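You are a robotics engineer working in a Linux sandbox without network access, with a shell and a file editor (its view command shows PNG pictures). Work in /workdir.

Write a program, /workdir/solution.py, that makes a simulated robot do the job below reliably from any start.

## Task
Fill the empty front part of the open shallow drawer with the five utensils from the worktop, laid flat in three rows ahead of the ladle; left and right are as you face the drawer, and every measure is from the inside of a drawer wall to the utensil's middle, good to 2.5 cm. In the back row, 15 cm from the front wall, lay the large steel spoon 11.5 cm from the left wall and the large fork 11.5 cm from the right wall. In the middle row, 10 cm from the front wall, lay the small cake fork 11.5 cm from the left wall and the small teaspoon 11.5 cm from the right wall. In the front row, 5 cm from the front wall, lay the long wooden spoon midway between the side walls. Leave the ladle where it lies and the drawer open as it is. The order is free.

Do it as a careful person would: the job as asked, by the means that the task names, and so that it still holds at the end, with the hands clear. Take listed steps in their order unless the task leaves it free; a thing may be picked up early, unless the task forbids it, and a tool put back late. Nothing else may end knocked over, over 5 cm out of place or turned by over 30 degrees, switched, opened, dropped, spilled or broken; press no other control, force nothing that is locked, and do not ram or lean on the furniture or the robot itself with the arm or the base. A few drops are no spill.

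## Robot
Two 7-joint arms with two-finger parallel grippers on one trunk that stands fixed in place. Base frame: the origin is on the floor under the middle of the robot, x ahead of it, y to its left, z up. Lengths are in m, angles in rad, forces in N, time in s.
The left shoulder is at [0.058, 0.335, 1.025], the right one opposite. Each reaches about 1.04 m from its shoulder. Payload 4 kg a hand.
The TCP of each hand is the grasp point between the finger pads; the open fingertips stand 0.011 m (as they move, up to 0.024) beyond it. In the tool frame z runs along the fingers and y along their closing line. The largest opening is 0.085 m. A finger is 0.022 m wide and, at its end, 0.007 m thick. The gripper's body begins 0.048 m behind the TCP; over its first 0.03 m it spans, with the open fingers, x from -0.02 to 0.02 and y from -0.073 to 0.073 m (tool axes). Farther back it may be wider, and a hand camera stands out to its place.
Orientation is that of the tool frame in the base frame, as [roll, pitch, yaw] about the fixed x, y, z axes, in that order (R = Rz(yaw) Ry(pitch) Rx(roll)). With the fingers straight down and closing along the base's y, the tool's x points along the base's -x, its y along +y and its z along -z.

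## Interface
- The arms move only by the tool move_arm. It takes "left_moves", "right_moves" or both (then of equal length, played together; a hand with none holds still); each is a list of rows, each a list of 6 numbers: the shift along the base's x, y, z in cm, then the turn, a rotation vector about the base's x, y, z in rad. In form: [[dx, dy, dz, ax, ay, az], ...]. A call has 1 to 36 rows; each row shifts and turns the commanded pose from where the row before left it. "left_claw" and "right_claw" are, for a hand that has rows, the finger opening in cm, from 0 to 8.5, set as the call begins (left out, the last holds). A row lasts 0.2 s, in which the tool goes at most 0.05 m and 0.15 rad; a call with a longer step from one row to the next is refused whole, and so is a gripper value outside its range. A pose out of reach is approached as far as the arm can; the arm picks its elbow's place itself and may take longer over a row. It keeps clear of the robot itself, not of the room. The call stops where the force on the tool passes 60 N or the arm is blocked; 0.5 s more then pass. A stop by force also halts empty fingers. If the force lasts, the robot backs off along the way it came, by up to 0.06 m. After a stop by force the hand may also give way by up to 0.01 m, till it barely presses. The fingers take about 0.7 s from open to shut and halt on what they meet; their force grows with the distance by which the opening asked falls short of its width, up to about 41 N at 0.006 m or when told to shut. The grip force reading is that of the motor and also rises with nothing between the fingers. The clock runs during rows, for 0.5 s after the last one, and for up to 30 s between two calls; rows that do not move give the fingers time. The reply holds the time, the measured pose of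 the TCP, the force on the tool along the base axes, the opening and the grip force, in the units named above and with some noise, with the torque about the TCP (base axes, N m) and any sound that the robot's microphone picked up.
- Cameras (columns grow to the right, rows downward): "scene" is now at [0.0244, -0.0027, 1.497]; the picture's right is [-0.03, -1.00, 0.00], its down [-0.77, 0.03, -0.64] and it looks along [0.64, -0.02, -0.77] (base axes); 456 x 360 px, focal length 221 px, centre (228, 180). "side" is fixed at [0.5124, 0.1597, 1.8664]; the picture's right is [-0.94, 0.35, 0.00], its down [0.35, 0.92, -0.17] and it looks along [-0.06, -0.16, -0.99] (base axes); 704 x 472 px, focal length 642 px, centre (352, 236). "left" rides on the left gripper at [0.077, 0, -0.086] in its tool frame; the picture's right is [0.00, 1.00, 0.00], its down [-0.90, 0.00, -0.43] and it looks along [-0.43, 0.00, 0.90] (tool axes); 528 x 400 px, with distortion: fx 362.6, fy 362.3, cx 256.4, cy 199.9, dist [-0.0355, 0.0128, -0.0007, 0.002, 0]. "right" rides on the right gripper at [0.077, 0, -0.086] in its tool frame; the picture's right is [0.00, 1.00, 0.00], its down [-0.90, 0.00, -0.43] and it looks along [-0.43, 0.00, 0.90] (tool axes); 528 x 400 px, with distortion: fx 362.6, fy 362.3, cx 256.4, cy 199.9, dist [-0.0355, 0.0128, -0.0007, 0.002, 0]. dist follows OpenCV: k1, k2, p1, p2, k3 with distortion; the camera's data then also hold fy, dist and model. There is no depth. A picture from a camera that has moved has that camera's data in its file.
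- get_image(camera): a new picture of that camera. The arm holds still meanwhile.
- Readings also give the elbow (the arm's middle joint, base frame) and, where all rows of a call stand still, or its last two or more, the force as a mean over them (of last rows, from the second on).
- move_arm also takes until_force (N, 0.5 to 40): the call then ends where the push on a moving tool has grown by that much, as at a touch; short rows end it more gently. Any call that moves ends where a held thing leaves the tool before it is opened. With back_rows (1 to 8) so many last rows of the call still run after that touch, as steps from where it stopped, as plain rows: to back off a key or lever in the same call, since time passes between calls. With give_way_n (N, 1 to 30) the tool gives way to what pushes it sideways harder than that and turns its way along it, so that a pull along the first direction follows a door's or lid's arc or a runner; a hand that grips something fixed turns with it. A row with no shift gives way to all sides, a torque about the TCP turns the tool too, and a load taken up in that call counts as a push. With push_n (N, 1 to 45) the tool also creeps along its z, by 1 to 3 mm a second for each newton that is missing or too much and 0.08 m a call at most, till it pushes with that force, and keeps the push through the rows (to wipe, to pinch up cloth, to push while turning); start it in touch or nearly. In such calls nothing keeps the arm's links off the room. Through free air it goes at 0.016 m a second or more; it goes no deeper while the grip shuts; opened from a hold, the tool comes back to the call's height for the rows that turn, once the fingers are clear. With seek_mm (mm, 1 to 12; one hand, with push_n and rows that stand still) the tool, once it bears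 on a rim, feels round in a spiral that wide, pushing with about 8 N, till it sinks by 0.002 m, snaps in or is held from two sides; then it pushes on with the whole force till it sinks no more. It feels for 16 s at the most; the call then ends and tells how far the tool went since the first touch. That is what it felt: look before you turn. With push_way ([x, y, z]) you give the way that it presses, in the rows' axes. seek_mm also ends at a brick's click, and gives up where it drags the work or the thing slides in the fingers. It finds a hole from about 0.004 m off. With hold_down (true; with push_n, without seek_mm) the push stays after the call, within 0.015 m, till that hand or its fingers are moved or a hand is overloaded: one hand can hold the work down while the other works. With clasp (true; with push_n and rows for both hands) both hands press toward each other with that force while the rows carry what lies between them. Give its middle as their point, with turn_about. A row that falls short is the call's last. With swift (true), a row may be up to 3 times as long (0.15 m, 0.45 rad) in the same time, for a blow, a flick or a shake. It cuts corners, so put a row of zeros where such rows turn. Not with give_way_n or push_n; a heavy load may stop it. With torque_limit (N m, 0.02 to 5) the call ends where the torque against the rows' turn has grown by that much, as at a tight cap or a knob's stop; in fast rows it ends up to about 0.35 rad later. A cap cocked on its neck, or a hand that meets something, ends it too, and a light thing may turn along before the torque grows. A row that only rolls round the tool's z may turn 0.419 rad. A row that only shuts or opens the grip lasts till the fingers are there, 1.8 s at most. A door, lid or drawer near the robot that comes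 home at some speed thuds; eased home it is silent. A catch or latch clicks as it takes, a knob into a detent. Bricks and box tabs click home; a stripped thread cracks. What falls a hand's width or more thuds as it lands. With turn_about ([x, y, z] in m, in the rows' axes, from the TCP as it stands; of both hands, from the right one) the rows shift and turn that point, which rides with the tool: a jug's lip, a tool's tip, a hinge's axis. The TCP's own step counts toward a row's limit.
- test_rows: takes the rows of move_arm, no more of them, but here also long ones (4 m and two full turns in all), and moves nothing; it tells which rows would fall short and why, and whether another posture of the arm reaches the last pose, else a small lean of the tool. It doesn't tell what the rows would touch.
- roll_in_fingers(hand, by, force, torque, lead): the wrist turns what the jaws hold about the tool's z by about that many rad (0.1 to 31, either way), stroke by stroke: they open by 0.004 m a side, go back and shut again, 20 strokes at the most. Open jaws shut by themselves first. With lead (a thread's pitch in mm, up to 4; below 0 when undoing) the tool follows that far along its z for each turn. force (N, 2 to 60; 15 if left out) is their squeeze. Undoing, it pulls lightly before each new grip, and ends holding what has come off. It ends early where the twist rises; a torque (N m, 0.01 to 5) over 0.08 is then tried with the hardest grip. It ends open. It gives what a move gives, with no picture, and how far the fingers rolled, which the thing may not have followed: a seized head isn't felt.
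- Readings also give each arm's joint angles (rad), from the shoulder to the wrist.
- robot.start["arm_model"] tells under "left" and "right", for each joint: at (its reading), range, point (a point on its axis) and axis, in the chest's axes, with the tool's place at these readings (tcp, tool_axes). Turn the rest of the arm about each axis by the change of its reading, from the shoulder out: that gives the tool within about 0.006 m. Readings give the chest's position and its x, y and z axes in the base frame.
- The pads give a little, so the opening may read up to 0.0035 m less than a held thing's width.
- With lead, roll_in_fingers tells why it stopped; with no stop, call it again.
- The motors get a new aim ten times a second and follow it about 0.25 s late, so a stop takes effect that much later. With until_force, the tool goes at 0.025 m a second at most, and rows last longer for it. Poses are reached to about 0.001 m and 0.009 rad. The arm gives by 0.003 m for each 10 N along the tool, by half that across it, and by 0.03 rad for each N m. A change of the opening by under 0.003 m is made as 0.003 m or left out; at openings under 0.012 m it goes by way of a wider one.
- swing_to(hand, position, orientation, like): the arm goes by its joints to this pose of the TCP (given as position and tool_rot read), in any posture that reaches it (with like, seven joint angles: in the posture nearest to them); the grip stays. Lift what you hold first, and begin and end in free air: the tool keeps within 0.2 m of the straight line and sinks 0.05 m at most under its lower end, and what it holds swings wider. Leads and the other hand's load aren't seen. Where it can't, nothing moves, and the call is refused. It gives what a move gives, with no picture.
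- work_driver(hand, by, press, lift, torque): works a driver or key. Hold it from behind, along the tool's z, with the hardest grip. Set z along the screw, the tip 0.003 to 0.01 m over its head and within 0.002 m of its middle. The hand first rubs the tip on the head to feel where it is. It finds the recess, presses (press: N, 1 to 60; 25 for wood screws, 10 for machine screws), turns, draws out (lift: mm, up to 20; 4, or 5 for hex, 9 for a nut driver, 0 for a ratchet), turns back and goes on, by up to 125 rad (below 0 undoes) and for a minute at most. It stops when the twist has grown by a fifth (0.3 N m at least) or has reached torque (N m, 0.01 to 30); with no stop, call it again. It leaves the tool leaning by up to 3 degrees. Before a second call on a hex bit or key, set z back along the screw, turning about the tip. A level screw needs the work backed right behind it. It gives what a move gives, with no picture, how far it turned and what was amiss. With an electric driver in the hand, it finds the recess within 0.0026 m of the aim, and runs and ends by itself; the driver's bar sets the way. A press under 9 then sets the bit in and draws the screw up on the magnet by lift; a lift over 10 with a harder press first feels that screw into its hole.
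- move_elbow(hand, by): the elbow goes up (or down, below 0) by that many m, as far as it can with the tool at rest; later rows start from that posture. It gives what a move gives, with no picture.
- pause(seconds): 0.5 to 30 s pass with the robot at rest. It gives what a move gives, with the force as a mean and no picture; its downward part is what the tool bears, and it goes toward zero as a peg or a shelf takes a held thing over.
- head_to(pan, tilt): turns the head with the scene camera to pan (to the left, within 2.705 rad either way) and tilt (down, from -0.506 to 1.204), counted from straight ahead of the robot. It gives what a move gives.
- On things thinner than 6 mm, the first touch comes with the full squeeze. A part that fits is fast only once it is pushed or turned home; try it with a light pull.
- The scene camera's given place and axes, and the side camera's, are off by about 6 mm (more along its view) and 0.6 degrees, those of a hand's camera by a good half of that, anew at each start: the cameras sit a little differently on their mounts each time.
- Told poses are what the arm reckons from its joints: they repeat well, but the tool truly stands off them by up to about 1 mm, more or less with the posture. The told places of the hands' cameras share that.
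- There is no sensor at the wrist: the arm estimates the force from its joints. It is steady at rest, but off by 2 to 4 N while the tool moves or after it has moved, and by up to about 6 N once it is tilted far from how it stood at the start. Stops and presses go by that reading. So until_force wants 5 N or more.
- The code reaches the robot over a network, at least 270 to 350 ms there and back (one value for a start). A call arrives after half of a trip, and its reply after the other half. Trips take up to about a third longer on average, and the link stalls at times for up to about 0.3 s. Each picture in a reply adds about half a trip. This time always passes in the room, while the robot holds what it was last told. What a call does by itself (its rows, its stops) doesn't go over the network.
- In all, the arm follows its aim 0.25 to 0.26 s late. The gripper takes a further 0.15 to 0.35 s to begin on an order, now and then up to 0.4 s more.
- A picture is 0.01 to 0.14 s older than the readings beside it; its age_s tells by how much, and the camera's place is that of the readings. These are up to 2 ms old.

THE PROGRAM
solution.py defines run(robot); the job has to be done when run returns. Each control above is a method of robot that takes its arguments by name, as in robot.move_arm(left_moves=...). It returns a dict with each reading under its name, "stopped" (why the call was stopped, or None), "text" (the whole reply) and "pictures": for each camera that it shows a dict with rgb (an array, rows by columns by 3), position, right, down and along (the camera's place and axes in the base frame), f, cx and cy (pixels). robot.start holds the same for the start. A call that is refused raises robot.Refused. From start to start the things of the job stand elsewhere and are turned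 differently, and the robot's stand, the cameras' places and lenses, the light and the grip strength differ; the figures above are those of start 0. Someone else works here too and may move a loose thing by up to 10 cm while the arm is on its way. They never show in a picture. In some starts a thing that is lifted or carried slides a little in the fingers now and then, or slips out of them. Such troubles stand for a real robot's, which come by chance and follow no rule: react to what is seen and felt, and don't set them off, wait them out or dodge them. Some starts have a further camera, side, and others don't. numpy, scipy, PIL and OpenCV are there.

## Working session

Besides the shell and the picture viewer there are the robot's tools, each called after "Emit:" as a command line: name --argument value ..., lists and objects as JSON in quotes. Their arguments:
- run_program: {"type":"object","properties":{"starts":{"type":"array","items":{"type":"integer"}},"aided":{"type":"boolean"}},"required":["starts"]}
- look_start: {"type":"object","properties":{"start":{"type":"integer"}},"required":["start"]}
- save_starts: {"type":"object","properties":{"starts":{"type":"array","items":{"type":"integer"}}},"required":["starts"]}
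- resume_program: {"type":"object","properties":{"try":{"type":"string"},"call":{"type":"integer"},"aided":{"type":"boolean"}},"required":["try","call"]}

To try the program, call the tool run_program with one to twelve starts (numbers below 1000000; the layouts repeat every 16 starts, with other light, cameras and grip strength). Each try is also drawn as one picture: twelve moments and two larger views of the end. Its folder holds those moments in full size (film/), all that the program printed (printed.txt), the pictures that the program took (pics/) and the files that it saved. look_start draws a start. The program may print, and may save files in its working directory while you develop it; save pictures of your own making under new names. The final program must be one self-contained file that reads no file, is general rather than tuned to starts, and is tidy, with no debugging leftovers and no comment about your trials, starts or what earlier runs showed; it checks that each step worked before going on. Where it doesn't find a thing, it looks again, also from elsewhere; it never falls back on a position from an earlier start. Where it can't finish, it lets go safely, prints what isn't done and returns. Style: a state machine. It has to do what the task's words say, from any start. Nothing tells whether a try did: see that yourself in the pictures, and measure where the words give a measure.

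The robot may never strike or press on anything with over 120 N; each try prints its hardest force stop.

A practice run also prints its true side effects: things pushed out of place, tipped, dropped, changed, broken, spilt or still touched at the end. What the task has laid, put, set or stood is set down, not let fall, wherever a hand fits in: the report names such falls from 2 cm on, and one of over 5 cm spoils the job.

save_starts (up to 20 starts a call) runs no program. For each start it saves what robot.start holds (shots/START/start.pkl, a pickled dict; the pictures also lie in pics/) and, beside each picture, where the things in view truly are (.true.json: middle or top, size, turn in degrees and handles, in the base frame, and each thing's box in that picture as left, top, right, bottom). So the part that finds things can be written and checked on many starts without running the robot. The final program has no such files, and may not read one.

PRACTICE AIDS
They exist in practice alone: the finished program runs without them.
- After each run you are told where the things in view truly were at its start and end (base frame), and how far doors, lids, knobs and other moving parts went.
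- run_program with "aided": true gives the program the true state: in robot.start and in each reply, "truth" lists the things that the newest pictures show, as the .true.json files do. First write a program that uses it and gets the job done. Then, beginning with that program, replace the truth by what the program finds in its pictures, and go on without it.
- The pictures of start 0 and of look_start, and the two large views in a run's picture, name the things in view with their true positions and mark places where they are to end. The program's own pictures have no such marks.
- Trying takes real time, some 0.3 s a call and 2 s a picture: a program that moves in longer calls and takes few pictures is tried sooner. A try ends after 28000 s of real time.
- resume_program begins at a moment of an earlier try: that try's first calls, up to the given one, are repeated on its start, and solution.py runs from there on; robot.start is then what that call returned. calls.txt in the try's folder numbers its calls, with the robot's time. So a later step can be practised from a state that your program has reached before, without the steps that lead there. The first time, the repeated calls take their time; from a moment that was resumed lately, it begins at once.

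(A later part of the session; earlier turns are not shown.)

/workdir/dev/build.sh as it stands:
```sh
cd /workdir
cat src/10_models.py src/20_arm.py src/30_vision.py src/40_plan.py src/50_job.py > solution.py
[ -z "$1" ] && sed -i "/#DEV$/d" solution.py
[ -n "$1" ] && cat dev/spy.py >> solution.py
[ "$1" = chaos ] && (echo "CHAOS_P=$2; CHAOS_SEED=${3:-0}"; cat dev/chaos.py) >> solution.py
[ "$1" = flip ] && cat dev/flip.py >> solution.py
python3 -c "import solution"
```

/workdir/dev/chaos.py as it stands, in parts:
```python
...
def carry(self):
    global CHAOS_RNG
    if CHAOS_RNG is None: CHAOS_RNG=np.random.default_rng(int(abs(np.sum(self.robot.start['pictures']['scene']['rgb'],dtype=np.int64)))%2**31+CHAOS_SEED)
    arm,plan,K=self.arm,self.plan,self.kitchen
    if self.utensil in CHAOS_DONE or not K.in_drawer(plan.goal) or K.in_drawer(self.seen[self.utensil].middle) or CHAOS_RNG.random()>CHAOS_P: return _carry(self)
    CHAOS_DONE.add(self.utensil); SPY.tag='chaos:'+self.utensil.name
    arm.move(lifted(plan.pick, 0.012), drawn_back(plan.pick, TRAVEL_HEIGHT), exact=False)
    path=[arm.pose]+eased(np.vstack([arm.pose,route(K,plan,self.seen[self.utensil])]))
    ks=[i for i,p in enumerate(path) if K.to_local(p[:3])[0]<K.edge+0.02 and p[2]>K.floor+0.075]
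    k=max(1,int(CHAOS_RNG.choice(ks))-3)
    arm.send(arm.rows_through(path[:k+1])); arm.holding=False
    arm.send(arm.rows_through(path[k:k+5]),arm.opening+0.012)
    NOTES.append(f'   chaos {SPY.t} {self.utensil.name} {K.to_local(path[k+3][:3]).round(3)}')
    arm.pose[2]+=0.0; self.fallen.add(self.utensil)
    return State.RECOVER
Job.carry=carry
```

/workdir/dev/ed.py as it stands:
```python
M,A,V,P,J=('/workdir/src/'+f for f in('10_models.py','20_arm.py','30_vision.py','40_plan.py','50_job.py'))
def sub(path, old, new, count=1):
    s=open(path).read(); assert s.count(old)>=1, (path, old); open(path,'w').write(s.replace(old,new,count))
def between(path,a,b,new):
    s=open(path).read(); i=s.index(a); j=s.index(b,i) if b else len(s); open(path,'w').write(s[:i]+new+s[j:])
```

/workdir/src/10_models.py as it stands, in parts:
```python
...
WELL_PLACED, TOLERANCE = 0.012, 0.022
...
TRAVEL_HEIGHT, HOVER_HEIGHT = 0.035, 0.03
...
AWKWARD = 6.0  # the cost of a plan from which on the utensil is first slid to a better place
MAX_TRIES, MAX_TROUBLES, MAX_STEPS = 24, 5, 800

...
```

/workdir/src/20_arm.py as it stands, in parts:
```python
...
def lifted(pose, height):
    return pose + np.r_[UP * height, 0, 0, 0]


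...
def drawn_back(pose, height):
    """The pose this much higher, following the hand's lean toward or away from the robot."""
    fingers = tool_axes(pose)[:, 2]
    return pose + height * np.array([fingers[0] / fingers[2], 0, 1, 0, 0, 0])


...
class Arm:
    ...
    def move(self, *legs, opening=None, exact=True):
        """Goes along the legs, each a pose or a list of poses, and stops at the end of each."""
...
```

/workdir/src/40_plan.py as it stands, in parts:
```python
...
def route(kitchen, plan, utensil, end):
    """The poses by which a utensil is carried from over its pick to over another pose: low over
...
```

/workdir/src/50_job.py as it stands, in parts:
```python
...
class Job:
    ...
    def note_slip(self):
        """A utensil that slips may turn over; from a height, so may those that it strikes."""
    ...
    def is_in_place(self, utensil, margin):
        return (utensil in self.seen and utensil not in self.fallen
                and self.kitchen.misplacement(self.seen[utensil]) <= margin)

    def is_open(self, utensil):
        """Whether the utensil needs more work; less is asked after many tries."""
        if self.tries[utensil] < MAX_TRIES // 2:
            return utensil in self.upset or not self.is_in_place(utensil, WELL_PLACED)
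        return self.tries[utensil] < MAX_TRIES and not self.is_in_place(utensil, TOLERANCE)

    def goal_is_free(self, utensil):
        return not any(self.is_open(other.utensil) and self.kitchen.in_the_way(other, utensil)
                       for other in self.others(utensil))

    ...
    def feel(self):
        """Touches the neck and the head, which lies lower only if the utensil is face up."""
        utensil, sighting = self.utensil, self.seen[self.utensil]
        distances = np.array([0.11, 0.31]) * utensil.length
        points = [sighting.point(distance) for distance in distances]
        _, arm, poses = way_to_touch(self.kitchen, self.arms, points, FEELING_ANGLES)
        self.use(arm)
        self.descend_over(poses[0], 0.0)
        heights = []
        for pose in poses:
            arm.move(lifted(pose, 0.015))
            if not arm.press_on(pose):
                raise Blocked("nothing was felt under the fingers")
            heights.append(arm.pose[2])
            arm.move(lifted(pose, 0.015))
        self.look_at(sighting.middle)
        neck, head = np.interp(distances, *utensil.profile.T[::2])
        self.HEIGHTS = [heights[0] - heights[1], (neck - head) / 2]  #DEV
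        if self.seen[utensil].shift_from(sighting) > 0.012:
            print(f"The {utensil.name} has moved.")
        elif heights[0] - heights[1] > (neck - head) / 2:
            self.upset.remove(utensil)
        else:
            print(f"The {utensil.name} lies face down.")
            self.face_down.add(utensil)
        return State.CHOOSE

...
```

Emit:
run_program --starts '[208,201,213,319]' --aided true

```text
start 208: the program ran to its end; ended at 1355 s after 586 calls; force stops 0; side effects: none; picture: runs/029_start208/film.png
truly, at the start (base frame, m): spoon middle [0.549, 0.116, 0.905], turned -90.0 degrees; pan unit drawer top [0.493, 0.002, 0.764], turned -90.0 degrees; fork middle [0.643, 0.142, 0.905], turned -90.0 degrees; cake fork middle [0.559, -0.132, 0.905], turned -90.0 degrees; teaspoon middle [0.63, -0.12, 0.905], turned -90.0 degrees; wooden spoon middle [0.71, 0.0, 0.908], turned -90.0 degrees; dishwasher power button middle [0.494, -0.303, 0.818], slid to -0.0 (shut 0.0, open 0.004); dishwasher dial middle [0.485, -0.402, 0.818], turned to 0.0 degrees (shut 0.0, open 120.0); utensil drawer middle [0.45, 0.002, 0.784], slid to 0.26 (shut 0.0, open 0.384)
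truly, at the end (base frame, m): spoon middle [0.406, 0.111, 0.769], turned -93.0 degrees; pan unit drawer top [0.491, 0.002, 0.764], turned -90.0 degrees; fork middle [0.403, -0.118, 0.769], turned -90.0 degrees; cake fork middle [0.355, 0.122, 0.769], turned -90.0 degrees; teaspoon middle [0.355, -0.113, 0.769], turned -88.0 degrees; wooden spoon middle [0.306, 0.001, 0.772], turned -89.0 degrees; cooker oven dial middle [0.122, 0.582, 0.842], turned to -0.0 degrees (shut 0.0, open 260.0); dishwasher dial middle [0.485, -0.402, 0.818], turned to 0.0 degrees (shut 0.0, open 120.0)
truly, parts that move: dishwasher power button slides from 0 (shut) to 4 (open) mm: -0 at the start, -0 to -0 on the way, -0 at the end; dishwasher dial turns from 0 (shut) to 120 (open) degrees: 0 at the start, 0 to 0 on the way, 0 at the end; utensil drawer slides from 0 (shut) to 384 (open) mm: 260 at the start, 246.3 to 261.6 on the way, 261.6 at the end; cooker oven dial turns from 0 (shut) to 260 (open) degrees: -0 at the start, -0 to -0 on the way, -0 at the end; foil drawer slides from 0 (shut) to 384 (open) mm: 0 at the start, 0 to 0 on the way, 0 at the end
The spoon lies face down.
The grip on the spoon failed.
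The spoon lies face down.
CARRY: the utensil slipped out of the fingers
The fork lies face down.
The cake fork lies face down.
The teaspoon lies face down.
TURN_OVER: the other hand missed the handle
The teaspoon lies face down.
SET_DOWN: the utensil slipped out of the fingers
The wooden spoon is not where it was seen.
All five utensils are laid.

start 201: the program ran to its end; ended at 1304 s after 577 calls; force stops 0; side effects: teaspoon tipped; picture: runs/029_start201/film.png
truly, at the start (base frame, m): spoon middle [0.513, 0.224, 0.905], turned -90.0 degrees; pan unit drawer top [0.443, 0.001, 0.764], turned -90.0 degrees; fork middle [0.561, 0.261, 0.905], turned -90.0 degrees; cake fork middle [0.508, -0.095, 0.905], turned -90.0 degrees; teaspoon middle [0.581, -0.049, 0.905], turned -90.0 degrees; wooden spoon middle [0.648, -0.019, 0.908], turned -90.0 degrees; dishwasher power button middle [0.444, -0.303, 0.818], slid to -0.0 (shut 0.0, open 0.004); ladle middle [0.443, 0.06, 0.801], turned -90.0 degrees; utensil drawer middle [0.4, 0.001, 0.784], slid to 0.26 (shut 0.0, open 0.384); dishwasher dial middle [0.435, -0.402, 0.818], turned to 0.0 degrees (shut 0.0, open 120.0); kitchen roll middle [0.85, -0.03, 1.026], turned -90.0 degrees
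truly, at the end (base frame, m): spoon middle [0.35, 0.111, 0.769], turned -88.0 degrees; pan unit drawer top [0.442, 0.001, 0.764], turned -90.0 degrees; fork middle [0.356, -0.112, 0.769], turned -91.0 degrees; cake fork middle [0.3, 0.107, 0.769], turned -91.0 degrees; teaspoon middle [0.304, -0.115, 0.768], turned -90.0 degrees; wooden spoon middle [0.255, 0.001, 0.772], turned -90.0 degrees; dishwasher dial middle [0.435, -0.402, 0.818], turned to 0.0 degrees (shut 0.0, open 120.0); cooker oven dial middle [0.072, 0.582, 0.842], turned to -0.0 degrees (shut 0.0, open 260.0)
truly, parts that move: dishwasher power button slides from 0 (shut) to 4 (open) mm: -0 at the start, -0 to -0 on the way, -0 at the end; utensil drawer slides from 0 (shut) to 384 (open) mm: 260 at the start, 247 to 261.6 on the way, 261.3 at the end; dishwasher dial turns from 0 (shut) to 120 (open) degrees: 0 at the start, 0 to 0 on the way, 0 at the end; foil drawer slides from 0 (shut) to 384 (open) mm: 0 at the start, 0 to 0 on the way, 0 at the end; cooker oven dial turns from 0 (shut) to 260 (open) degrees: -0 at the start, -0 to -0 on the way, -0 at the end
The spoon lies face down.
TURN_OVER: the utensil slipped out of the fingers
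The fork is not where it was seen.
CARRY: the utensil slipped out of the fingers
The cake fork lies face down.
The teaspoon lies face down.
TURN_OVER: the utensil slipped out of the fingers
The teaspoon lies face down.
CARRY: the utensil slipped out of the fingers
The teaspoon lies face down.
TURN_OVER: stopped in row 5 (left hand): the held thing left the tool; the commanded pose is now the measured one
The teaspoon lies face down.
The teaspoon may not lie face up.
All five utensils are laid.

start 213: the program ran to its end; ended at 1041 s after 443 calls; force stops 0; side effects: none; picture: runs/029_start213/film.png
truly, at the start (base frame, m): spoon middle [0.553, 0.18, 0.905], turned -90.0 degrees; pan unit drawer top [0.493, -0.049, 0.764], turned -90.0 degrees; fork middle [0.624, 0.115, 0.905], turned -90.0 degrees; cake fork middle [0.55, -0.17, 0.905], turned -90.0 degrees; teaspoon middle [0.627, -0.22, 0.905], turned -90.0 degrees; wooden spoon middle [0.682, -0.031, 0.908], turned -90.0 degrees; utensil drawer middle [0.45, -0.049, 0.784], slid to 0.26 (shut 0.0, open 0.384); dishwasher power button middle [0.494, -0.353, 0.818], slid to -0.0 (shut 0.0, open 0.004); dishwasher dial middle [0.485, -0.452, 0.818], turned to 0.0 degrees (shut 0.0, open 120.0)
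truly, at the end (base frame, m): spoon middle [0.408, 0.063, 0.769], turned -89.0 degrees; pan unit drawer top [0.5, -0.049, 0.764], turned -90.0 degrees; fork middle [0.413, -0.166, 0.769], turned -91.0 degrees; cake fork middle [0.364, 0.06, 0.769], turned -92.0 degrees; teaspoon middle [0.359, -0.162, 0.769], turned -88.0 degrees; wooden spoon middle [0.313, -0.048, 0.772], turned -90.0 degrees; cooker oven dial middle [0.122, 0.532, 0.842], turned to -0.0 degrees (shut 0.0, open 260.0); dishwasher dial middle [0.485, -0.452, 0.818], turned to 0.0 degrees (shut 0.0, open 120.0)
truly, parts that move: utensil drawer slides from 0 (shut) to 384 (open) mm: 260 at the start, 253.1 to 260 on the way, 253.1 at the end; dishwasher power button slides from 0 (shut) to 4 (open) mm: -0 at the start, -0 to -0 on the way, -0 at the end; dishwasher dial turns from 0 (shut) to 120 (open) degrees: 0 at the start, 0 to 0 on the way, 0 at the end; cooker oven dial turns from 0 (shut) to 260 (open) degrees: -0 at the start, -0 to -0 on the way, -0 at the end; cooker front right knob turns from 180 (shut) to 0 (open) degrees: 180 at the start, 180 to 180 on the way, 180 at the end; foil drawer slides from 0 (shut) to 384 (open) mm: 0 at the start, 0 to 0 on the way, 0 at the end
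The spoon lies face down.
The fork lies face down.
TURN_OVER: stopped in row 2 (right hand): the held thing left the tool; the commanded pose is now the measured one
The cake fork lies face down.
The teaspoon lies face down.
All five utensils are laid.

start 319: the program ran to its end; ended at 974 s after 447 calls; force stops 0; side effects: none; picture: runs/029_start319/film.png
truly, at the start (base frame, m): spoon middle [0.583, 0.194, 0.905], turned -90.0 degrees; pan unit drawer top [0.543, 0.051, 0.764], turned -90.0 degrees; fork middle [0.666, 0.254, 0.905], turned -90.0 degrees; cake fork middle [0.6, -0.07, 0.905], turned -90.0 degrees; teaspoon middle [0.664, -0.117, 0.905], turned -90.0 degrees; wooden spoon middle [0.733, -0.028, 0.908], turned -90.0 degrees; dishwasher power button middle [0.544, -0.253, 0.818], slid to -0.0 (shut 0.0, open 0.004); ladle middle [0.543, -0.028, 0.801], turned -90.0 degrees; dishwasher dial middle [0.535, -0.352, 0.818], turned to 0.0 degrees (shut 0.0, open 120.0); utensil drawer middle [0.5, 0.051, 0.784], slid to 0.26 (shut 0.0, open 0.384)
truly, at the end (base frame, m): spoon middle [0.463, 0.165, 0.769], turned -92.0 degrees; pan unit drawer top [0.554, 0.051, 0.764], turned -90.0 degrees; fork middle [0.462, -0.059, 0.769], turned -90.0 degrees; cake fork middle [0.411, 0.161, 0.769], turned -90.0 degrees; teaspoon middle [0.418, -0.064, 0.769], turned -90.0 degrees; wooden spoon middle [0.371, 0.049, 0.772], turned -90.0 degrees; cooker oven dial middle [0.172, 0.632, 0.842], turned to -0.0 degrees (shut 0.0, open 260.0); cooker front right knob middle [0.057, 0.632, 0.842], turned to 180.0 degrees (shut 180.0, open 0.0)
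truly, parts that move: dishwasher power button slides from 0 (shut) to 4 (open) mm: -0 at the start, -0 to -0 on the way, -0 at the end; dishwasher dial turns from 0 (shut) to 120 (open) degrees: 0 at the start, 0 to 0 on the way, 0 at the end; utensil drawer slides from 0 (shut) to 384 (open) mm: 260 at the start, 248.8 to 260 on the way, 248.8 at the end; cooker oven dial turns from 0 (shut) to 260 (open) degrees: -0 at the start, -0 to -0 on the way, -0 at the end; cooker front right knob turns from 180 (shut) to 0 (open) degrees: 180 at the start, 180 to 180 on the way, 180 at the end; foil drawer slides from 0 (shut) to 384 (open) mm: 0 at the start, 0 to 0 on the way, 0 at the end
The spoon lies face down.
The cake fork lies face down.
TURN_OVER: the utensil slipped out of the fingers
The cake fork lies face down.
TURN_OVER: the utensil slipped out of the fingers
The cake fork lies face down.
TURN_OVER: the utensil slipped out of the fingers
The wooden spoon is not where it was seen.
All five utensils are laid.
```

```bash
cd /workdir; python3 dev/summ.py 029; grep -B1 -h "   stop" runs/029_*/notes.txt | grep -v "^--" | cut -c1-110 | paste - - | tr -s ' '
```

```text
029_start201 slip TURN 0.0375 ok spoo FEEL spoo -0.5 t177 TURN 0.0375 ok spoo FEEL spoo 3.1 t0 slip TURN 0.0000 R fork? S fork(344,190,-89) nearNone slip R fork? S fork(348,99,-92) ok fork FEEL fork 7.4 t0 TURN 0.0180 ok cake FEEL cake 1.4 t176 TURN 0.0185 ok cake FEEL cake 6.8 t0 TURN 0.0255 ok teas FEEL teas -0.2 t175 slip slip TURN 0.0000 R teas(104,-15,-87) t178 ok teas FEEL teas -0.5 t175 TURN 0.0255 slip R teas? S teas(299,-3,-56) t175 RESET FEEL spoo 2.9 t0 FEEL fork 7.1 t0 FEEL cake 6.6 t0 ok teas FEEL teas -0.6 t175 slip TURN 0.0848 R teas? S teas(352,22,-92) t175 ok teas FEEL teas -0.4 t175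 ok wood ok wood
029_start208 TURN 0.0376 ok spoo FEEL spoo -0.3 t177 ok spoo FEEL spoo -0.5 t177 SLIDE TURN 0.0376 ok spoo FEEL spoo 2.8 t0 TURN 0.0239 slip R fork(98,-7,-90) t177 ok fork FEEL fork 1.8 t177 SLIDE TURN 0.0239 ok fork FEEL fork 7.6 t0 TURN 0.0184 ok cake FEEL cake 1.4 t176 TURN 0.0184 ok cake FEEL cake 6.9 t0 TURN 0.0259 ok teas FEEL teas -0.3 t175 TURN 0.0256 R teas(103,-117,-101) t175 ok teas FEEL teas -0.6 t175 TURN 0.0256 slip R teas(99,-115,-73) RESET ok teas FEEL teas 3.1 t0 ok wood nearNone ok wood
029_start213 TURN 0.0380 ok spoo FEEL spoo -0.3 t177 TURN 0.0376 ok spoo FEEL spoo 3. t0 TURN 0.0239 ok fork FEEL fork 2.8 t177 slip TURN 0.0000 R fork? S fork(319,25,-90) ok fork FEEL fork 7.4 t0 TURN 0.0181 ok cake FEEL cake 1.1 t176 TURN 0.0185 ok cake FEEL cake 6.9 t0 TURN 0.0260 ok teas FEEL teas -0.1 t175 TURN 0.0256 ok teas FEEL teas 2.7 t0 ok wood ok wood
029_start319 TURN 0.0381 ok spoo FEEL spoo -0.2 t177 SLIDE TURN 0.0375 ok spoo ok spoo FEEL spoo 2.9 t0 ok fork TURN 0.0180 ok cake FEEL cake 1.6 t176 slip TURN 0.0000 R cake? S cake(86,51,-99) t176 ok cake FEEL cake 1.8 t176 slip TURN 0.0000 R cake? S cake(93,102,-92) t176 ok cake FEEL cake 1.4 t176 TURN 0.0183 ok cake FEEL cake 7. t0 slip TURN 0.0000 R teas(300,-55,-109) ok teas FEEL teas 3.1 t0 nearNone ok wood ok wood
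 60.3 approach:spoon	 stop 67.3 stopped in row 1 (right hand): the held thing left the tool; the commanded pose is now the
 290.1 grip:fork right s=0.045 open=0.042 w=0.0240 pick=[90. 0. 16.] place=[90. -8. 16.] cost=2.8 dz=30	 stop 292.3 stopped in row 7 (right hand): the held thing left the tool; the commanded pose is now the
 334.3 grip:fork left s=0.045 open=0.042 w=0.0240 pick=[-92. 0. 0.] place=[-90. 8. 0.] cost=0.6 dz=30	 stop 336.2 stopped in row 6 (left hand): the held thing left the tool; the commanded pose is now the 
 742.4 approach:teaspoon	 stop 749.3 stopped in row 1 (right hand): the held thing left the tool; the commanded pose is now the
 750.7 grip:teaspoon right s=0.044 open=0.044 w=0.0260 pick=[91. 0. 0.] place=[90. 0. 0.] cost=-0.8 dz=35	 stop 753.3 stopped in row 10 (right hand): the held thing left the tool; the commanded pose is now th
 held [-0. 0.038 0.016] tilt 49 yaw -89.0	 stop 877.0 stopped in row 9 (right hand): the held thing left the tool; the commanded pose is now the
1100.8 grip:teaspoon right s=0.044 open=0.044 w=0.0260 pick=[90. 0. 0.] place=[90. 0. 0.] cost=-0.8 dz=31	 stop 1119.4 stopped in row 5 (left hand): the held thing left the tool; the commanded pose is now the 
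 held [-0. 0.048 0.018] tilt 137 yaw -90.0	 stop 487.2 stopped in row 18 (right hand): the held thing left the tool; the commanded pose is now th
1183.3 carry:teaspoon w=0.0256	 stop 1184.9 stopped in row 5 (right hand): the held thing left the tool; the commanded pose is now the
 418.6 grip:fork right s=0.06 open=0.042 w=0.0239 pick=[87. 0. 8.] place=[90. -8. 8.] cost=2.4 dz=31	 stop 446.1 stopped in row 2 (right hand): the held thing left the tool; the commanded pose is now the
 494.8 grip:cake fork right s=0.047 open=0.033 w=0.0180 pick=[89. 0. 0.] place=[90. 0. 0.] cost=-0.0 dz=31	 stop 496.8 stopped in row 7 (right hand): the held thing left the tool; the commanded pose is now the
 610.9 grip:cake fork right s=0.035 open=0.030 w=0.0168 pick=[90. 0. 0.] place=[90. 0. 0.] cost=0.9 dz=32	 stop 611.6 stopped in row 1 (right hand): the held thing left the tool; the commanded pose is now the
 818.1 grip:teaspoon right s=0.044 open=0.044 w=0.0255 pick=[90. 0. 0.] place=[90. 0. 0.] cost=-0.1 dz=29	 stop 820.4 stopped in row 8 (right hand): the held thing left the tool; the commanded pose is now the
```

```bash
cd /workdir && python3 - <<'EOF'
import sys; sys.path.insert(0,'dev')
from ed import *
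between(J,'    def is_open(','    def goal_is_free','''    def is_open(self, utensil):
        """Whether the utensil needs more work; less is asked after many tries."""
        share = self.tries[utensil] / MAX_TRIES
        if utensil in self.upset and share < 0.75:
            return True
        return share < 1 and not self.is_in_place(utensil, WELL_PLACED if share < 0.25 else TOLERANCE)

''')
sub(M,'= 24, 5, 800','= 32, 5, 900')
sub(J,'heights[0] - heights[1], (neck - head) / 2]','heights[0] - heights[1], 0.65 * (neck - head)]')
sub(J,'elif heights[0] - heights[1] > (neck - head) / 2:','elif heights[0] - heights[1] > 0.65 * (neck - head):')
sub('dev/chaos.py','''    arm.move(lifted(plan.pick, 0.012), drawn_back(plan.pick, TRAVEL_HEIGHT), exact=False)
''','')
sub('dev/chaos.py','route(K,plan,self.seen[self.utensil])','route(K,plan,self.utensil,plan.place)')
sub('dev/chaos.py','''    arm.pose[2]+=0.0; self.fallen.add(self.utensil)
''','''    self.note_slip(); self.fallen.add(self.utensil)
''')
EOF
sh dev/build.sh chaos 0.6 5; cp -r src /tmp/src_v030
```

```text
(no output)
```

Emit:
run_program --starts '[32,35,37,39,42,46]' --aided true

```text
start 32: the program ran to its end; ended at 814 s after 363 calls; force stops 0; side effects: none; picture: runs/030_start32/film.png
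truly, at the start (base frame, m): spoon middle [0.549, 0.116, 0.905], turned -90.0 degrees; pan unit drawer top [0.493, 0.001, 0.764], turned -90.0 degrees; fork middle [0.643, 0.142, 0.905], turned -90.0 degrees; cake fork middle [0.559, -0.132, 0.905], turned -90.0 degrees; teaspoon middle [0.63, -0.121, 0.905], turned -90.0 degrees; wooden spoon middle [0.71, 0.0, 0.908], turned -90.0 degrees; dishwasher power button middle [0.494, -0.303, 0.818], slid to -0.0 (shut 0.0, open 0.004); utensil drawer middle [0.45, 0.001, 0.784], slid to 0.26 (shut 0.0, open 0.384); dishwasher dial middle [0.485, -0.402, 0.818], turned to 0.0 degrees (shut 0.0, open 120.0)
truly, at the end (base frame, m): spoon middle [0.406, 0.115, 0.769], turned -92.0 degrees; pan unit drawer top [0.496, 0.001, 0.764], turned -90.0 degrees; fork middle [0.409, -0.109, 0.769], turned -92.0 degrees; cake fork middle [0.354, 0.11, 0.769], turned -90.0 degrees; teaspoon middle [0.36, -0.113, 0.769], turned -89.0 degrees; wooden spoon middle [0.309, 0.004, 0.772], turned -90.0 degrees; cooker oven dial middle [0.122, 0.582, 0.842], turned to -0.0 degrees (shut 0.0, open 260.0); dishwasher dial middle [0.485, -0.402, 0.818], turned to 0.0 degrees (shut 0.0, open 120.0); dishwasher power button middle [0.494, -0.303, 0.818], slid to -0.0 (shut 0.0, open 0.004); cooker front right knob middle [0.007, 0.582, 0.842], turned to 180.0 degrees (shut 180.0, open 0.0)
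truly, parts that move: dishwasher power button slides from 0 (shut) to 4 (open) mm: -0 at the start, -0 to -0 on the way, -0 at the end; utensil drawer slides from 0 (shut) to 384 (open) mm: 260 at the start, 256.8 to 260 on the way, 256.8 at the end; dishwasher dial turns from 0 (shut) to 120 (open) degrees: 0 at the start, 0 to 0 on the way, 0 at the end; cooker front right knob turns from 180 (shut) to 0 (open) degrees: 180 at the start, 180 to 180 on the way, 180 at the end; cooker oven dial turns from 0 (shut) to 260 (open) degrees: -0 at the start, -0 to -0 on the way, -0 at the end; foil drawer slides from 0 (shut) to 384 (open) mm: 0 at the start, 0 to 0 on the way, 0 at the end
The cake fork lies face down.
All five utensils are laid.

start 35: the program ran to its end; ended at 609 s after 269 calls; force stops 0; side effects: none; picture: runs/030_start35/film.png
truly, at the start (base frame, m): spoon middle [0.549, 0.155, 0.905], turned -90.0 degrees; pan unit drawer top [0.493, 0.001, 0.764], turned -90.0 degrees; fork middle [0.625, 0.145, 0.905], turned -90.0 degrees; cake fork middle [0.532, -0.115, 0.905], turned -90.0 degrees; teaspoon middle [0.643, -0.091, 0.905], turned -90.0 degrees; wooden spoon middle [0.715, 0.015, 0.908], turned -90.0 degrees; utensil drawer middle [0.45, 0.001, 0.784], slid to 0.26 (shut 0.0, open 0.384); dishwasher power button middle [0.494, -0.303, 0.818], slid to -0.0 (shut 0.0, open 0.004)
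truly, at the end (base frame, m): spoon middle [0.407, 0.111, 0.769], turned -90.0 degrees; pan unit drawer top [0.494, 0.001, 0.764], turned -90.0 degrees; fork middle [0.406, -0.109, 0.769], turned -90.0 degrees; cake fork middle [0.355, 0.11, 0.769], turned -90.0 degrees; teaspoon middle [0.356, -0.113, 0.769], turned -90.0 degrees; wooden spoon middle [0.308, 0.0, 0.772], turned -90.0 degrees; dishwasher dial middle [0.485, -0.402, 0.818], turned to 0.0 degrees (shut 0.0, open 120.0)
truly, parts that move: utensil drawer slides from 0 (shut) to 384 (open) mm: 260 at the start, 259 to 260 on the way, 259 at the end; dishwasher power button slides from 0 (shut) to 4 (open) mm: -0 at the start, -0 to -0 on the way, -0 at the end; dishwasher dial turns from 0 (shut) to 120 (open) degrees: 0 at the start, 0 to 0 on the way, 0 at the end; cooker oven dial turns from 0 (shut) to 260 (open) degrees: -0 at the start, -0 to -0 on the way, -0 at the end; foil drawer slides from 0 (shut) to 384 (open) mm: 0 at the start, 0 to 0 on the way, 0 at the end
All five utensils are laid.

start 37: the program ran to its end; ended at 1996 s after 829 calls; force stops 0; side effects: none; picture: runs/030_start37/film.png
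truly, at the start (base frame, m): spoon middle [0.553, 0.18, 0.905], turned -90.0 degrees; pan unit drawer top [0.493, -0.049, 0.764], turned -90.0 degrees; fork middle [0.624, 0.115, 0.905], turned -90.0 degrees; cake fork middle [0.55, -0.17, 0.905], turned -90.0 degrees; teaspoon middle [0.627, -0.22, 0.905], turned -90.0 degrees; wooden spoon middle [0.682, -0.031, 0.908], turned -90.0 degrees; dishwasher power button middle [0.494, -0.353, 0.818], slid to -0.0 (shut 0.0, open 0.004); utensil drawer middle [0.45, -0.049, 0.784], slid to 0.26 (shut 0.0, open 0.384); dishwasher dial middle [0.485, -0.452, 0.818], turned to 0.0 degrees (shut 0.0, open 120.0)
truly, at the end (base frame, m): spoon middle [0.408, 0.064, 0.769], turned -91.0 degrees; pan unit drawer top [0.495, -0.049, 0.764], turned -90.0 degrees; fork middle [0.407, -0.165, 0.769], turned -90.0 degrees; cake fork middle [0.355, 0.06, 0.769], turned -90.0 degrees; teaspoon middle [0.356, -0.165, 0.769], turned -89.0 degrees; wooden spoon middle [0.306, -0.05, 0.772], turned -90.0 degrees; cooker oven dial middle [0.122, 0.532, 0.842], turned to 0.0 degrees (shut 0.0, open 260.0); coffee jug middle [0.328, 0.82, 1.008], turned 60.0 degrees; dishwasher dial middle [0.485, -0.452, 0.818], turned to 0.0 degrees (shut 0.0, open 120.0)
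truly, parts that move: dishwasher power button slides from 0 (shut) to 4 (open) mm: -0 at the start, -0 to -0 on the way, -0 at the end; utensil drawer slides from 0 (shut) to 384 (open) mm: 260 at the start, 246.8 to 261.1 on the way, 258 at the end; dishwasher dial turns from 0 (shut) to 120 (open) degrees: 0 at the start, 0 to 0 on the way, 0 at the end; cooker oven dial turns from 0 (shut) to 260 (open) degrees: 0 at the start, 0 to 0 on the way, 0 at the end; cooker front right knob turns from 180 (shut) to 0 (open) degrees: 180 at the start, 180 to 180 on the way, 180 at the end; foil drawer slides from 0 (shut) to 384 (open) mm: 0 at the start, 0 to 0 on the way, 0 at the end; kettle lid turns from 0 (shut) to 82 (open) degrees: -0 at the start, -0 to -0 on the way, -0 at the end
The spoon has moved.
SET_DOWN: the utensil slipped out of the fingers
SET_DOWN: the utensil slipped out of the fingers
The fork is not where it was seen.
The fork is not where it was seen.
The fork is not where it was seen.
GRIP: the utensil slipped out of the fingers
GRIP: the utensil slipped out of the fingers
The cake fork lies face down.
All five utensils are laid.

start 39: the program ran to its end; ended at 908 s after 411 calls; force stops 0; side effects: none; picture: runs/030_start39/film.png
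truly, at the start (base frame, m): spoon middle [0.536, 0.278, 0.905], turned -90.0 degrees; pan unit drawer top [0.493, 0.051, 0.764], turned -90.0 degrees; fork middle [0.616, 0.28, 0.905], turned -90.0 degrees; cake fork middle [0.55, -0.07, 0.905], turned -90.0 degrees; teaspoon middle [0.622, -0.088, 0.905], turned -90.0 degrees; wooden spoon middle [0.715, 0.057, 0.908], turned -90.0 degrees; dishwasher power button middle [0.494, -0.253, 0.818], slid to -0.0 (shut 0.0, open 0.004); utensil drawer middle [0.45, 0.051, 0.784], slid to 0.26 (shut 0.0, open 0.384); dishwasher dial middle [0.485, -0.352, 0.818], turned to 0.0 degrees (shut 0.0, open 120.0)
truly, at the end (base frame, m): spoon middle [0.408, 0.162, 0.769], turned -91.0 degrees; pan unit drawer top [0.495, 0.051, 0.764], turned -90.0 degrees; fork middle [0.407, -0.066, 0.769], turned -91.0 degrees; cake fork middle [0.358, 0.16, 0.769], turned -90.0 degrees; teaspoon middle [0.358, -0.063, 0.769], turned -96.0 degrees; wooden spoon middle [0.31, 0.052, 0.772], turned -90.0 degrees; dishwasher dial middle [0.485, -0.352, 0.818], turned to 0.0 degrees (shut 0.0, open 120.0); dishwasher power button middle [0.494, -0.253, 0.818], slid to -0.0 (shut 0.0, open 0.004)
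truly, parts that move: dishwasher power button slides from 0 (shut) to 4 (open) mm: -0 at the start, -0 to -0 on the way, -0 at the end; utensil drawer slides from 0 (shut) to 384 (open) mm: 260 at the start, 258.3 to 260 on the way, 258.3 at the end; dishwasher dial turns from 0 (shut) to 120 (open) degrees: 0 at the start, 0 to 0 on the way, 0 at the end; foil drawer slides from 0 (shut) to 384 (open) mm: 0 at the start, 0 to 0 on the way, 0 at the end
CARRY: the utensil slipped out of the fingers
CARRY: the utensil slipped out of the fingers
CARRY: the utensil slipped out of the fingers
CARRY: the utensil slipped out of the fingers
All five utensils are laid.

start 42: the program ran to its end; ended at 942 s after 412 calls; force stops 0; side effects: none; picture: runs/030_start42/film.png
truly, at the start (base frame, m): spoon middle [0.587, 0.12, 0.905], turned -90.0 degrees; pan unit drawer top [0.543, 0.001, 0.764], turned -90.0 degrees; fork middle [0.673, 0.094, 0.905], turned -90.0 degrees; cake fork middle [0.602, -0.164, 0.905], turned -90.0 degrees; teaspoon middle [0.671, -0.176, 0.905], turned -90.0 degrees; wooden spoon middle [0.748, -0.053, 0.908], turned -90.0 degrees; dishwasher power button middle [0.544, -0.303, 0.818], slid to -0.0 (shut 0.0, open 0.004); dishwasher dial middle [0.535, -0.402, 0.818], turned to 0.0 degrees (shut 0.0, open 120.0); utensil drawer middle [0.5, 0.001, 0.784], slid to 0.26 (shut 0.0, open 0.384)
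truly, at the end (base frame, m): spoon middle [0.462, 0.115, 0.769], turned -89.0 degrees; pan unit drawer top [0.547, 0.001, 0.764], turned -90.0 degrees; fork middle [0.461, -0.11, 0.769], turned -91.0 degrees; cake fork middle [0.407, 0.117, 0.769], turned -90.0 degrees; teaspoon middle [0.407, -0.106, 0.769], turned 89.0 degrees; wooden spoon middle [0.357, 0.003, 0.772], turned -90.0 degrees; cooker oven dial middle [0.172, 0.582, 0.842], turned to -0.0 degrees (shut 0.0, open 260.0); cooker front right knob middle [0.057, 0.582, 0.842], turned to 180.0 degrees (shut 180.0, open 0.0); dishwasher dial middle [0.535, -0.402, 0.818], turned to 0.0 degrees (shut 0.0, open 120.0)
truly, parts that move: dishwasher power button slides from 0 (shut) to 4 (open) mm: -0 at the start, -0 to -0 on the way, -0 at the end; dishwasher dial turns from 0 (shut) to 120 (open) degrees: 0 at the start, 0 to 0 on the way, 0 at the end; utensil drawer slides from 0 (shut) to 384 (open) mm: 260 at the start, 248.2 to 261 on the way, 256.1 at the end; cooker oven dial turns from 0 (shut) to 260 (open) degrees: -0 at the start, -0 to -0 on the way, -0 at the end; cooker front right knob turns from 180 (shut) to 0 (open) degrees: 180 at the start, 180 to 180 on the way, 180 at the end; foil drawer slides from 0 (shut) to 384 (open) mm: 0 at the start, 0 to 0 on the way, 0 at the end
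The cake fork lies face down.
The teaspoon lies face down.
All five utensils are laid.

start 46: the program ran to its end; ended at 1370 s after 556 calls; force stops 0; side effects: none; picture: runs/030_start46/film.png
truly, at the start (base frame, m): spoon middle [0.486, 0.217, 0.905], turned -90.0 degrees; pan unit drawer top [0.443, -0.049, 0.764], turned -90.0 degrees; fork middle [0.561, 0.179, 0.905], turned -90.0 degrees; cake fork middle [0.474, -0.148, 0.905], turned -90.0 degrees; teaspoon middle [0.566, -0.195, 0.905], turned -90.0 degrees; wooden spoon middle [0.647, -0.09, 0.908], turned -90.0 degrees; dishwasher power button middle [0.444, -0.353, 0.818], slid to -0.0 (shut 0.0, open 0.004); ladle middle [0.443, -0.01, 0.801], turned -90.0 degrees; utensil drawer middle [0.4, -0.049, 0.784], slid to 0.26 (shut 0.0, open 0.384); dishwasher dial middle [0.435, -0.452, 0.818], turned to 0.0 degrees (shut 0.0, open 120.0)
truly, at the end (base frame, m): spoon middle [0.362, 0.063, 0.769], turned -91.0 degrees; pan unit drawer top [0.45, -0.049, 0.764], turned -90.0 degrees; fork middle [0.365, -0.166, 0.769], turned -91.0 degrees; cake fork middle [0.311, 0.063, 0.769], turned -91.0 degrees; teaspoon middle [0.31, -0.162, 0.769], turned -91.0 degrees; wooden spoon middle [0.26, -0.049, 0.772], turned -91.0 degrees; dishwasher dial middle [0.435, -0.452, 0.818], turned to 0.0 degrees (shut 0.0, open 120.0); cooker oven dial middle [0.072, 0.532, 0.842], turned to -0.0 degrees (shut 0.0, open 260.0); dishwasher power button middle [0.444, -0.353, 0.818], slid to -0.0 (shut 0.0, open 0.004)
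truly, parts that move: dishwasher power button slides from 0 (shut) to 4 (open) mm: -0 at the start, -0 to -0 on the way, -0 at the end; utensil drawer slides from 0 (shut) to 384 (open) mm: 260 at the start, 253.3 to 260 on the way, 253.3 at the end; dishwasher dial turns from 0 (shut) to 120 (open) degrees: 0 at the start, 0 to 0 on the way, 0 at the end; cooker oven dial turns from 0 (shut) to 260 (open) degrees: -0 at the start, -0 to -0 on the way, -0 at the end; cooker front right knob turns from 180 (shut) to 0 (open) degrees: 180 at the start, 180 to 180 on the way, 180 at the end; foil drawer slides from 0 (shut) to 384 (open) mm: 0 at the start, 0 to 0 on the way, 0 at the end; kettle lid turns from 0 (shut) to 82 (open) degrees: -0 at the start, -0 to -0 on the way, -0 at the end
The spoon has moved.
GRIP: the utensil slipped out of the fingers
The grip on the spoon failed.
All five utensils are laid.
```

```bash
cd /workdir; python3 dev/summ.py 030 | cut -c1-700
```

```text
030_start32 ok spoo ok fork 
  DROP .1   -0.047  .923: R cake(140,4,-124) t135 SLIDE stage cake ok cake ok spoo FEEL spoo 3. t0 FEEL fork 7.1 t0 ok cake FEEL cake 1.7 t176 TURN 0.0185 ok cake FEEL cake 6.7 t0 
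  DROP .1   -0.044  .958: R teas(129,-28,-5) t3 ok teas FEEL teas 2.9 t0 FEEL spoo 2.9 t0 FEEL fork 7.1 t0 FEEL cake 6.8 t0 ok wood ok wood
030_start35 
  DROP .1   -0.063  .948: R spoo(199,-5,-76) SLIDE SLIDE ok spoo FEEL spoo 2.8 t0 ok fork ok cake ok teas ok wood 
  DROP0.178 .015 .961: R wood? S wood(262,49,-90) t13 FEEL spoo 2.8 t0 FEEL fork 7.4 t0 FEEL cake 7. t0 FEEL teas 3.1 t0 ok wood
030_start37 
  DROP .125 -0.063  .96 : R spoo? S spoo(239,-1,-96) ok spoo FEEL spoo 0.1 t0 SLIDE ok spoo FEEL spoo 3. t0 
  DROP .129 -0.06   .961: R fork(197,19,-86) SLIDE SLIDE SLIDE SLIDE SLIDE slip slip R fork(150,-114,-90) SLIDE ok fork FEEL fork 7.1 t0 SLIDE ok spoo FEEL spoo 2.9 t0 
  DROP .117 -0.047  .961: R cake(180,-4,-95) SLIDE stage cake slip R cake? S cake(274,118,-87) ok spoo FEEL spoo 2.9 t0 nearNone nearNone nearNone slip R fork(113,-116,-72) RESET ok fork FEEL fork 7.7 t0 slip R cake? S cake(254,117,-99) t135 S cake? S cake? S cake(254,118,-99) t135 S cake? 
  DROP .221 -0.044  .961: R teas(265,-39,-110) FEEL spoo 2.9 t0 FEEL fork 7.6 t0 ok teas FEEL teas 2.8 t0 ok wood SLIDE ok cake FEEL cake 1.6 t176 TURN 0.0184 ok cake FEEL cake 6.8 t0 ok wood
030_start39 ok spoo slip R fork? S fork(326,154,-93) slip R fork? S fork(322,145,-93) slip R fork? S fork(155,-104,-96) ok fork FEEL fork 7.4 t0 
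  DROP .205 -0.047  .959: R cake(270,-36,-91) FEEL spoo 3.1 t0 FEEL fork 7.5 t0 ok cake FEEL cake 6.7 t0 
  DROP .229 -0.044  .959: R teas(271,-21,-114) FEEL spoo 2.9 t0 FEEL fork 7.4 t0 FEEL cake 6.6 t0 ok teas FEEL teas 2.9 t0 slip R wood? S wood(335,79,-91) 
  DROP0.217 .018 .961: R wood? S wood(236,43,-90) FEEL spoo 3. t0 FEEL fork 7.2 t0 FEEL cake 6.9 t0 FEEL teas 2.8 t0 ok wood
030_start42 ok spoo ok fork 
  DROP .1   -0.047  .916: R cake(101,-8,-88) t176 ok cake FEEL cake 1.1 t176 TURN 0.0183 ok cake FEEL cake 7.1 t0 SLIDE RESET ok spoo FEEL spoo 2.8 t0 FEEL fork 7.4 t0 
  DROP .1   -0.044  .912: R teas(112,23,160) t175 ok teas FEEL teas -0.3 t175 TURN 0.0257 ok teas FEEL teas 3. t0 FEEL spoo 2.7 t0 FEEL fork 7. t0 ok cake FEEL cake 7.1 t0 ok wood ok wood
030_start46 
  DROP .1   -0.063  .936: R spoo(164,-30,-60) SLIDE ok spoo FEEL spoo 5.1 t0 SLIDE slip R spoo(135,32,-81) slip SLIDE ok spoo FEEL spoo 3. t0 
  DROP .197 -0.06   .96 : R fork? S fork? FEEL spoo 2.9 t0 S fork? S fork? S fork? SLIDE ok fork FEEL fork 7.5 t0 
  DROP .1   -0.047  .891: R cake(93,-5,-90) ok cake FEEL cake 6.9 t0 FEEL spoo 2.8 t0 FEEL fork 7.5 t0 ok teas ok wood ok wood
```

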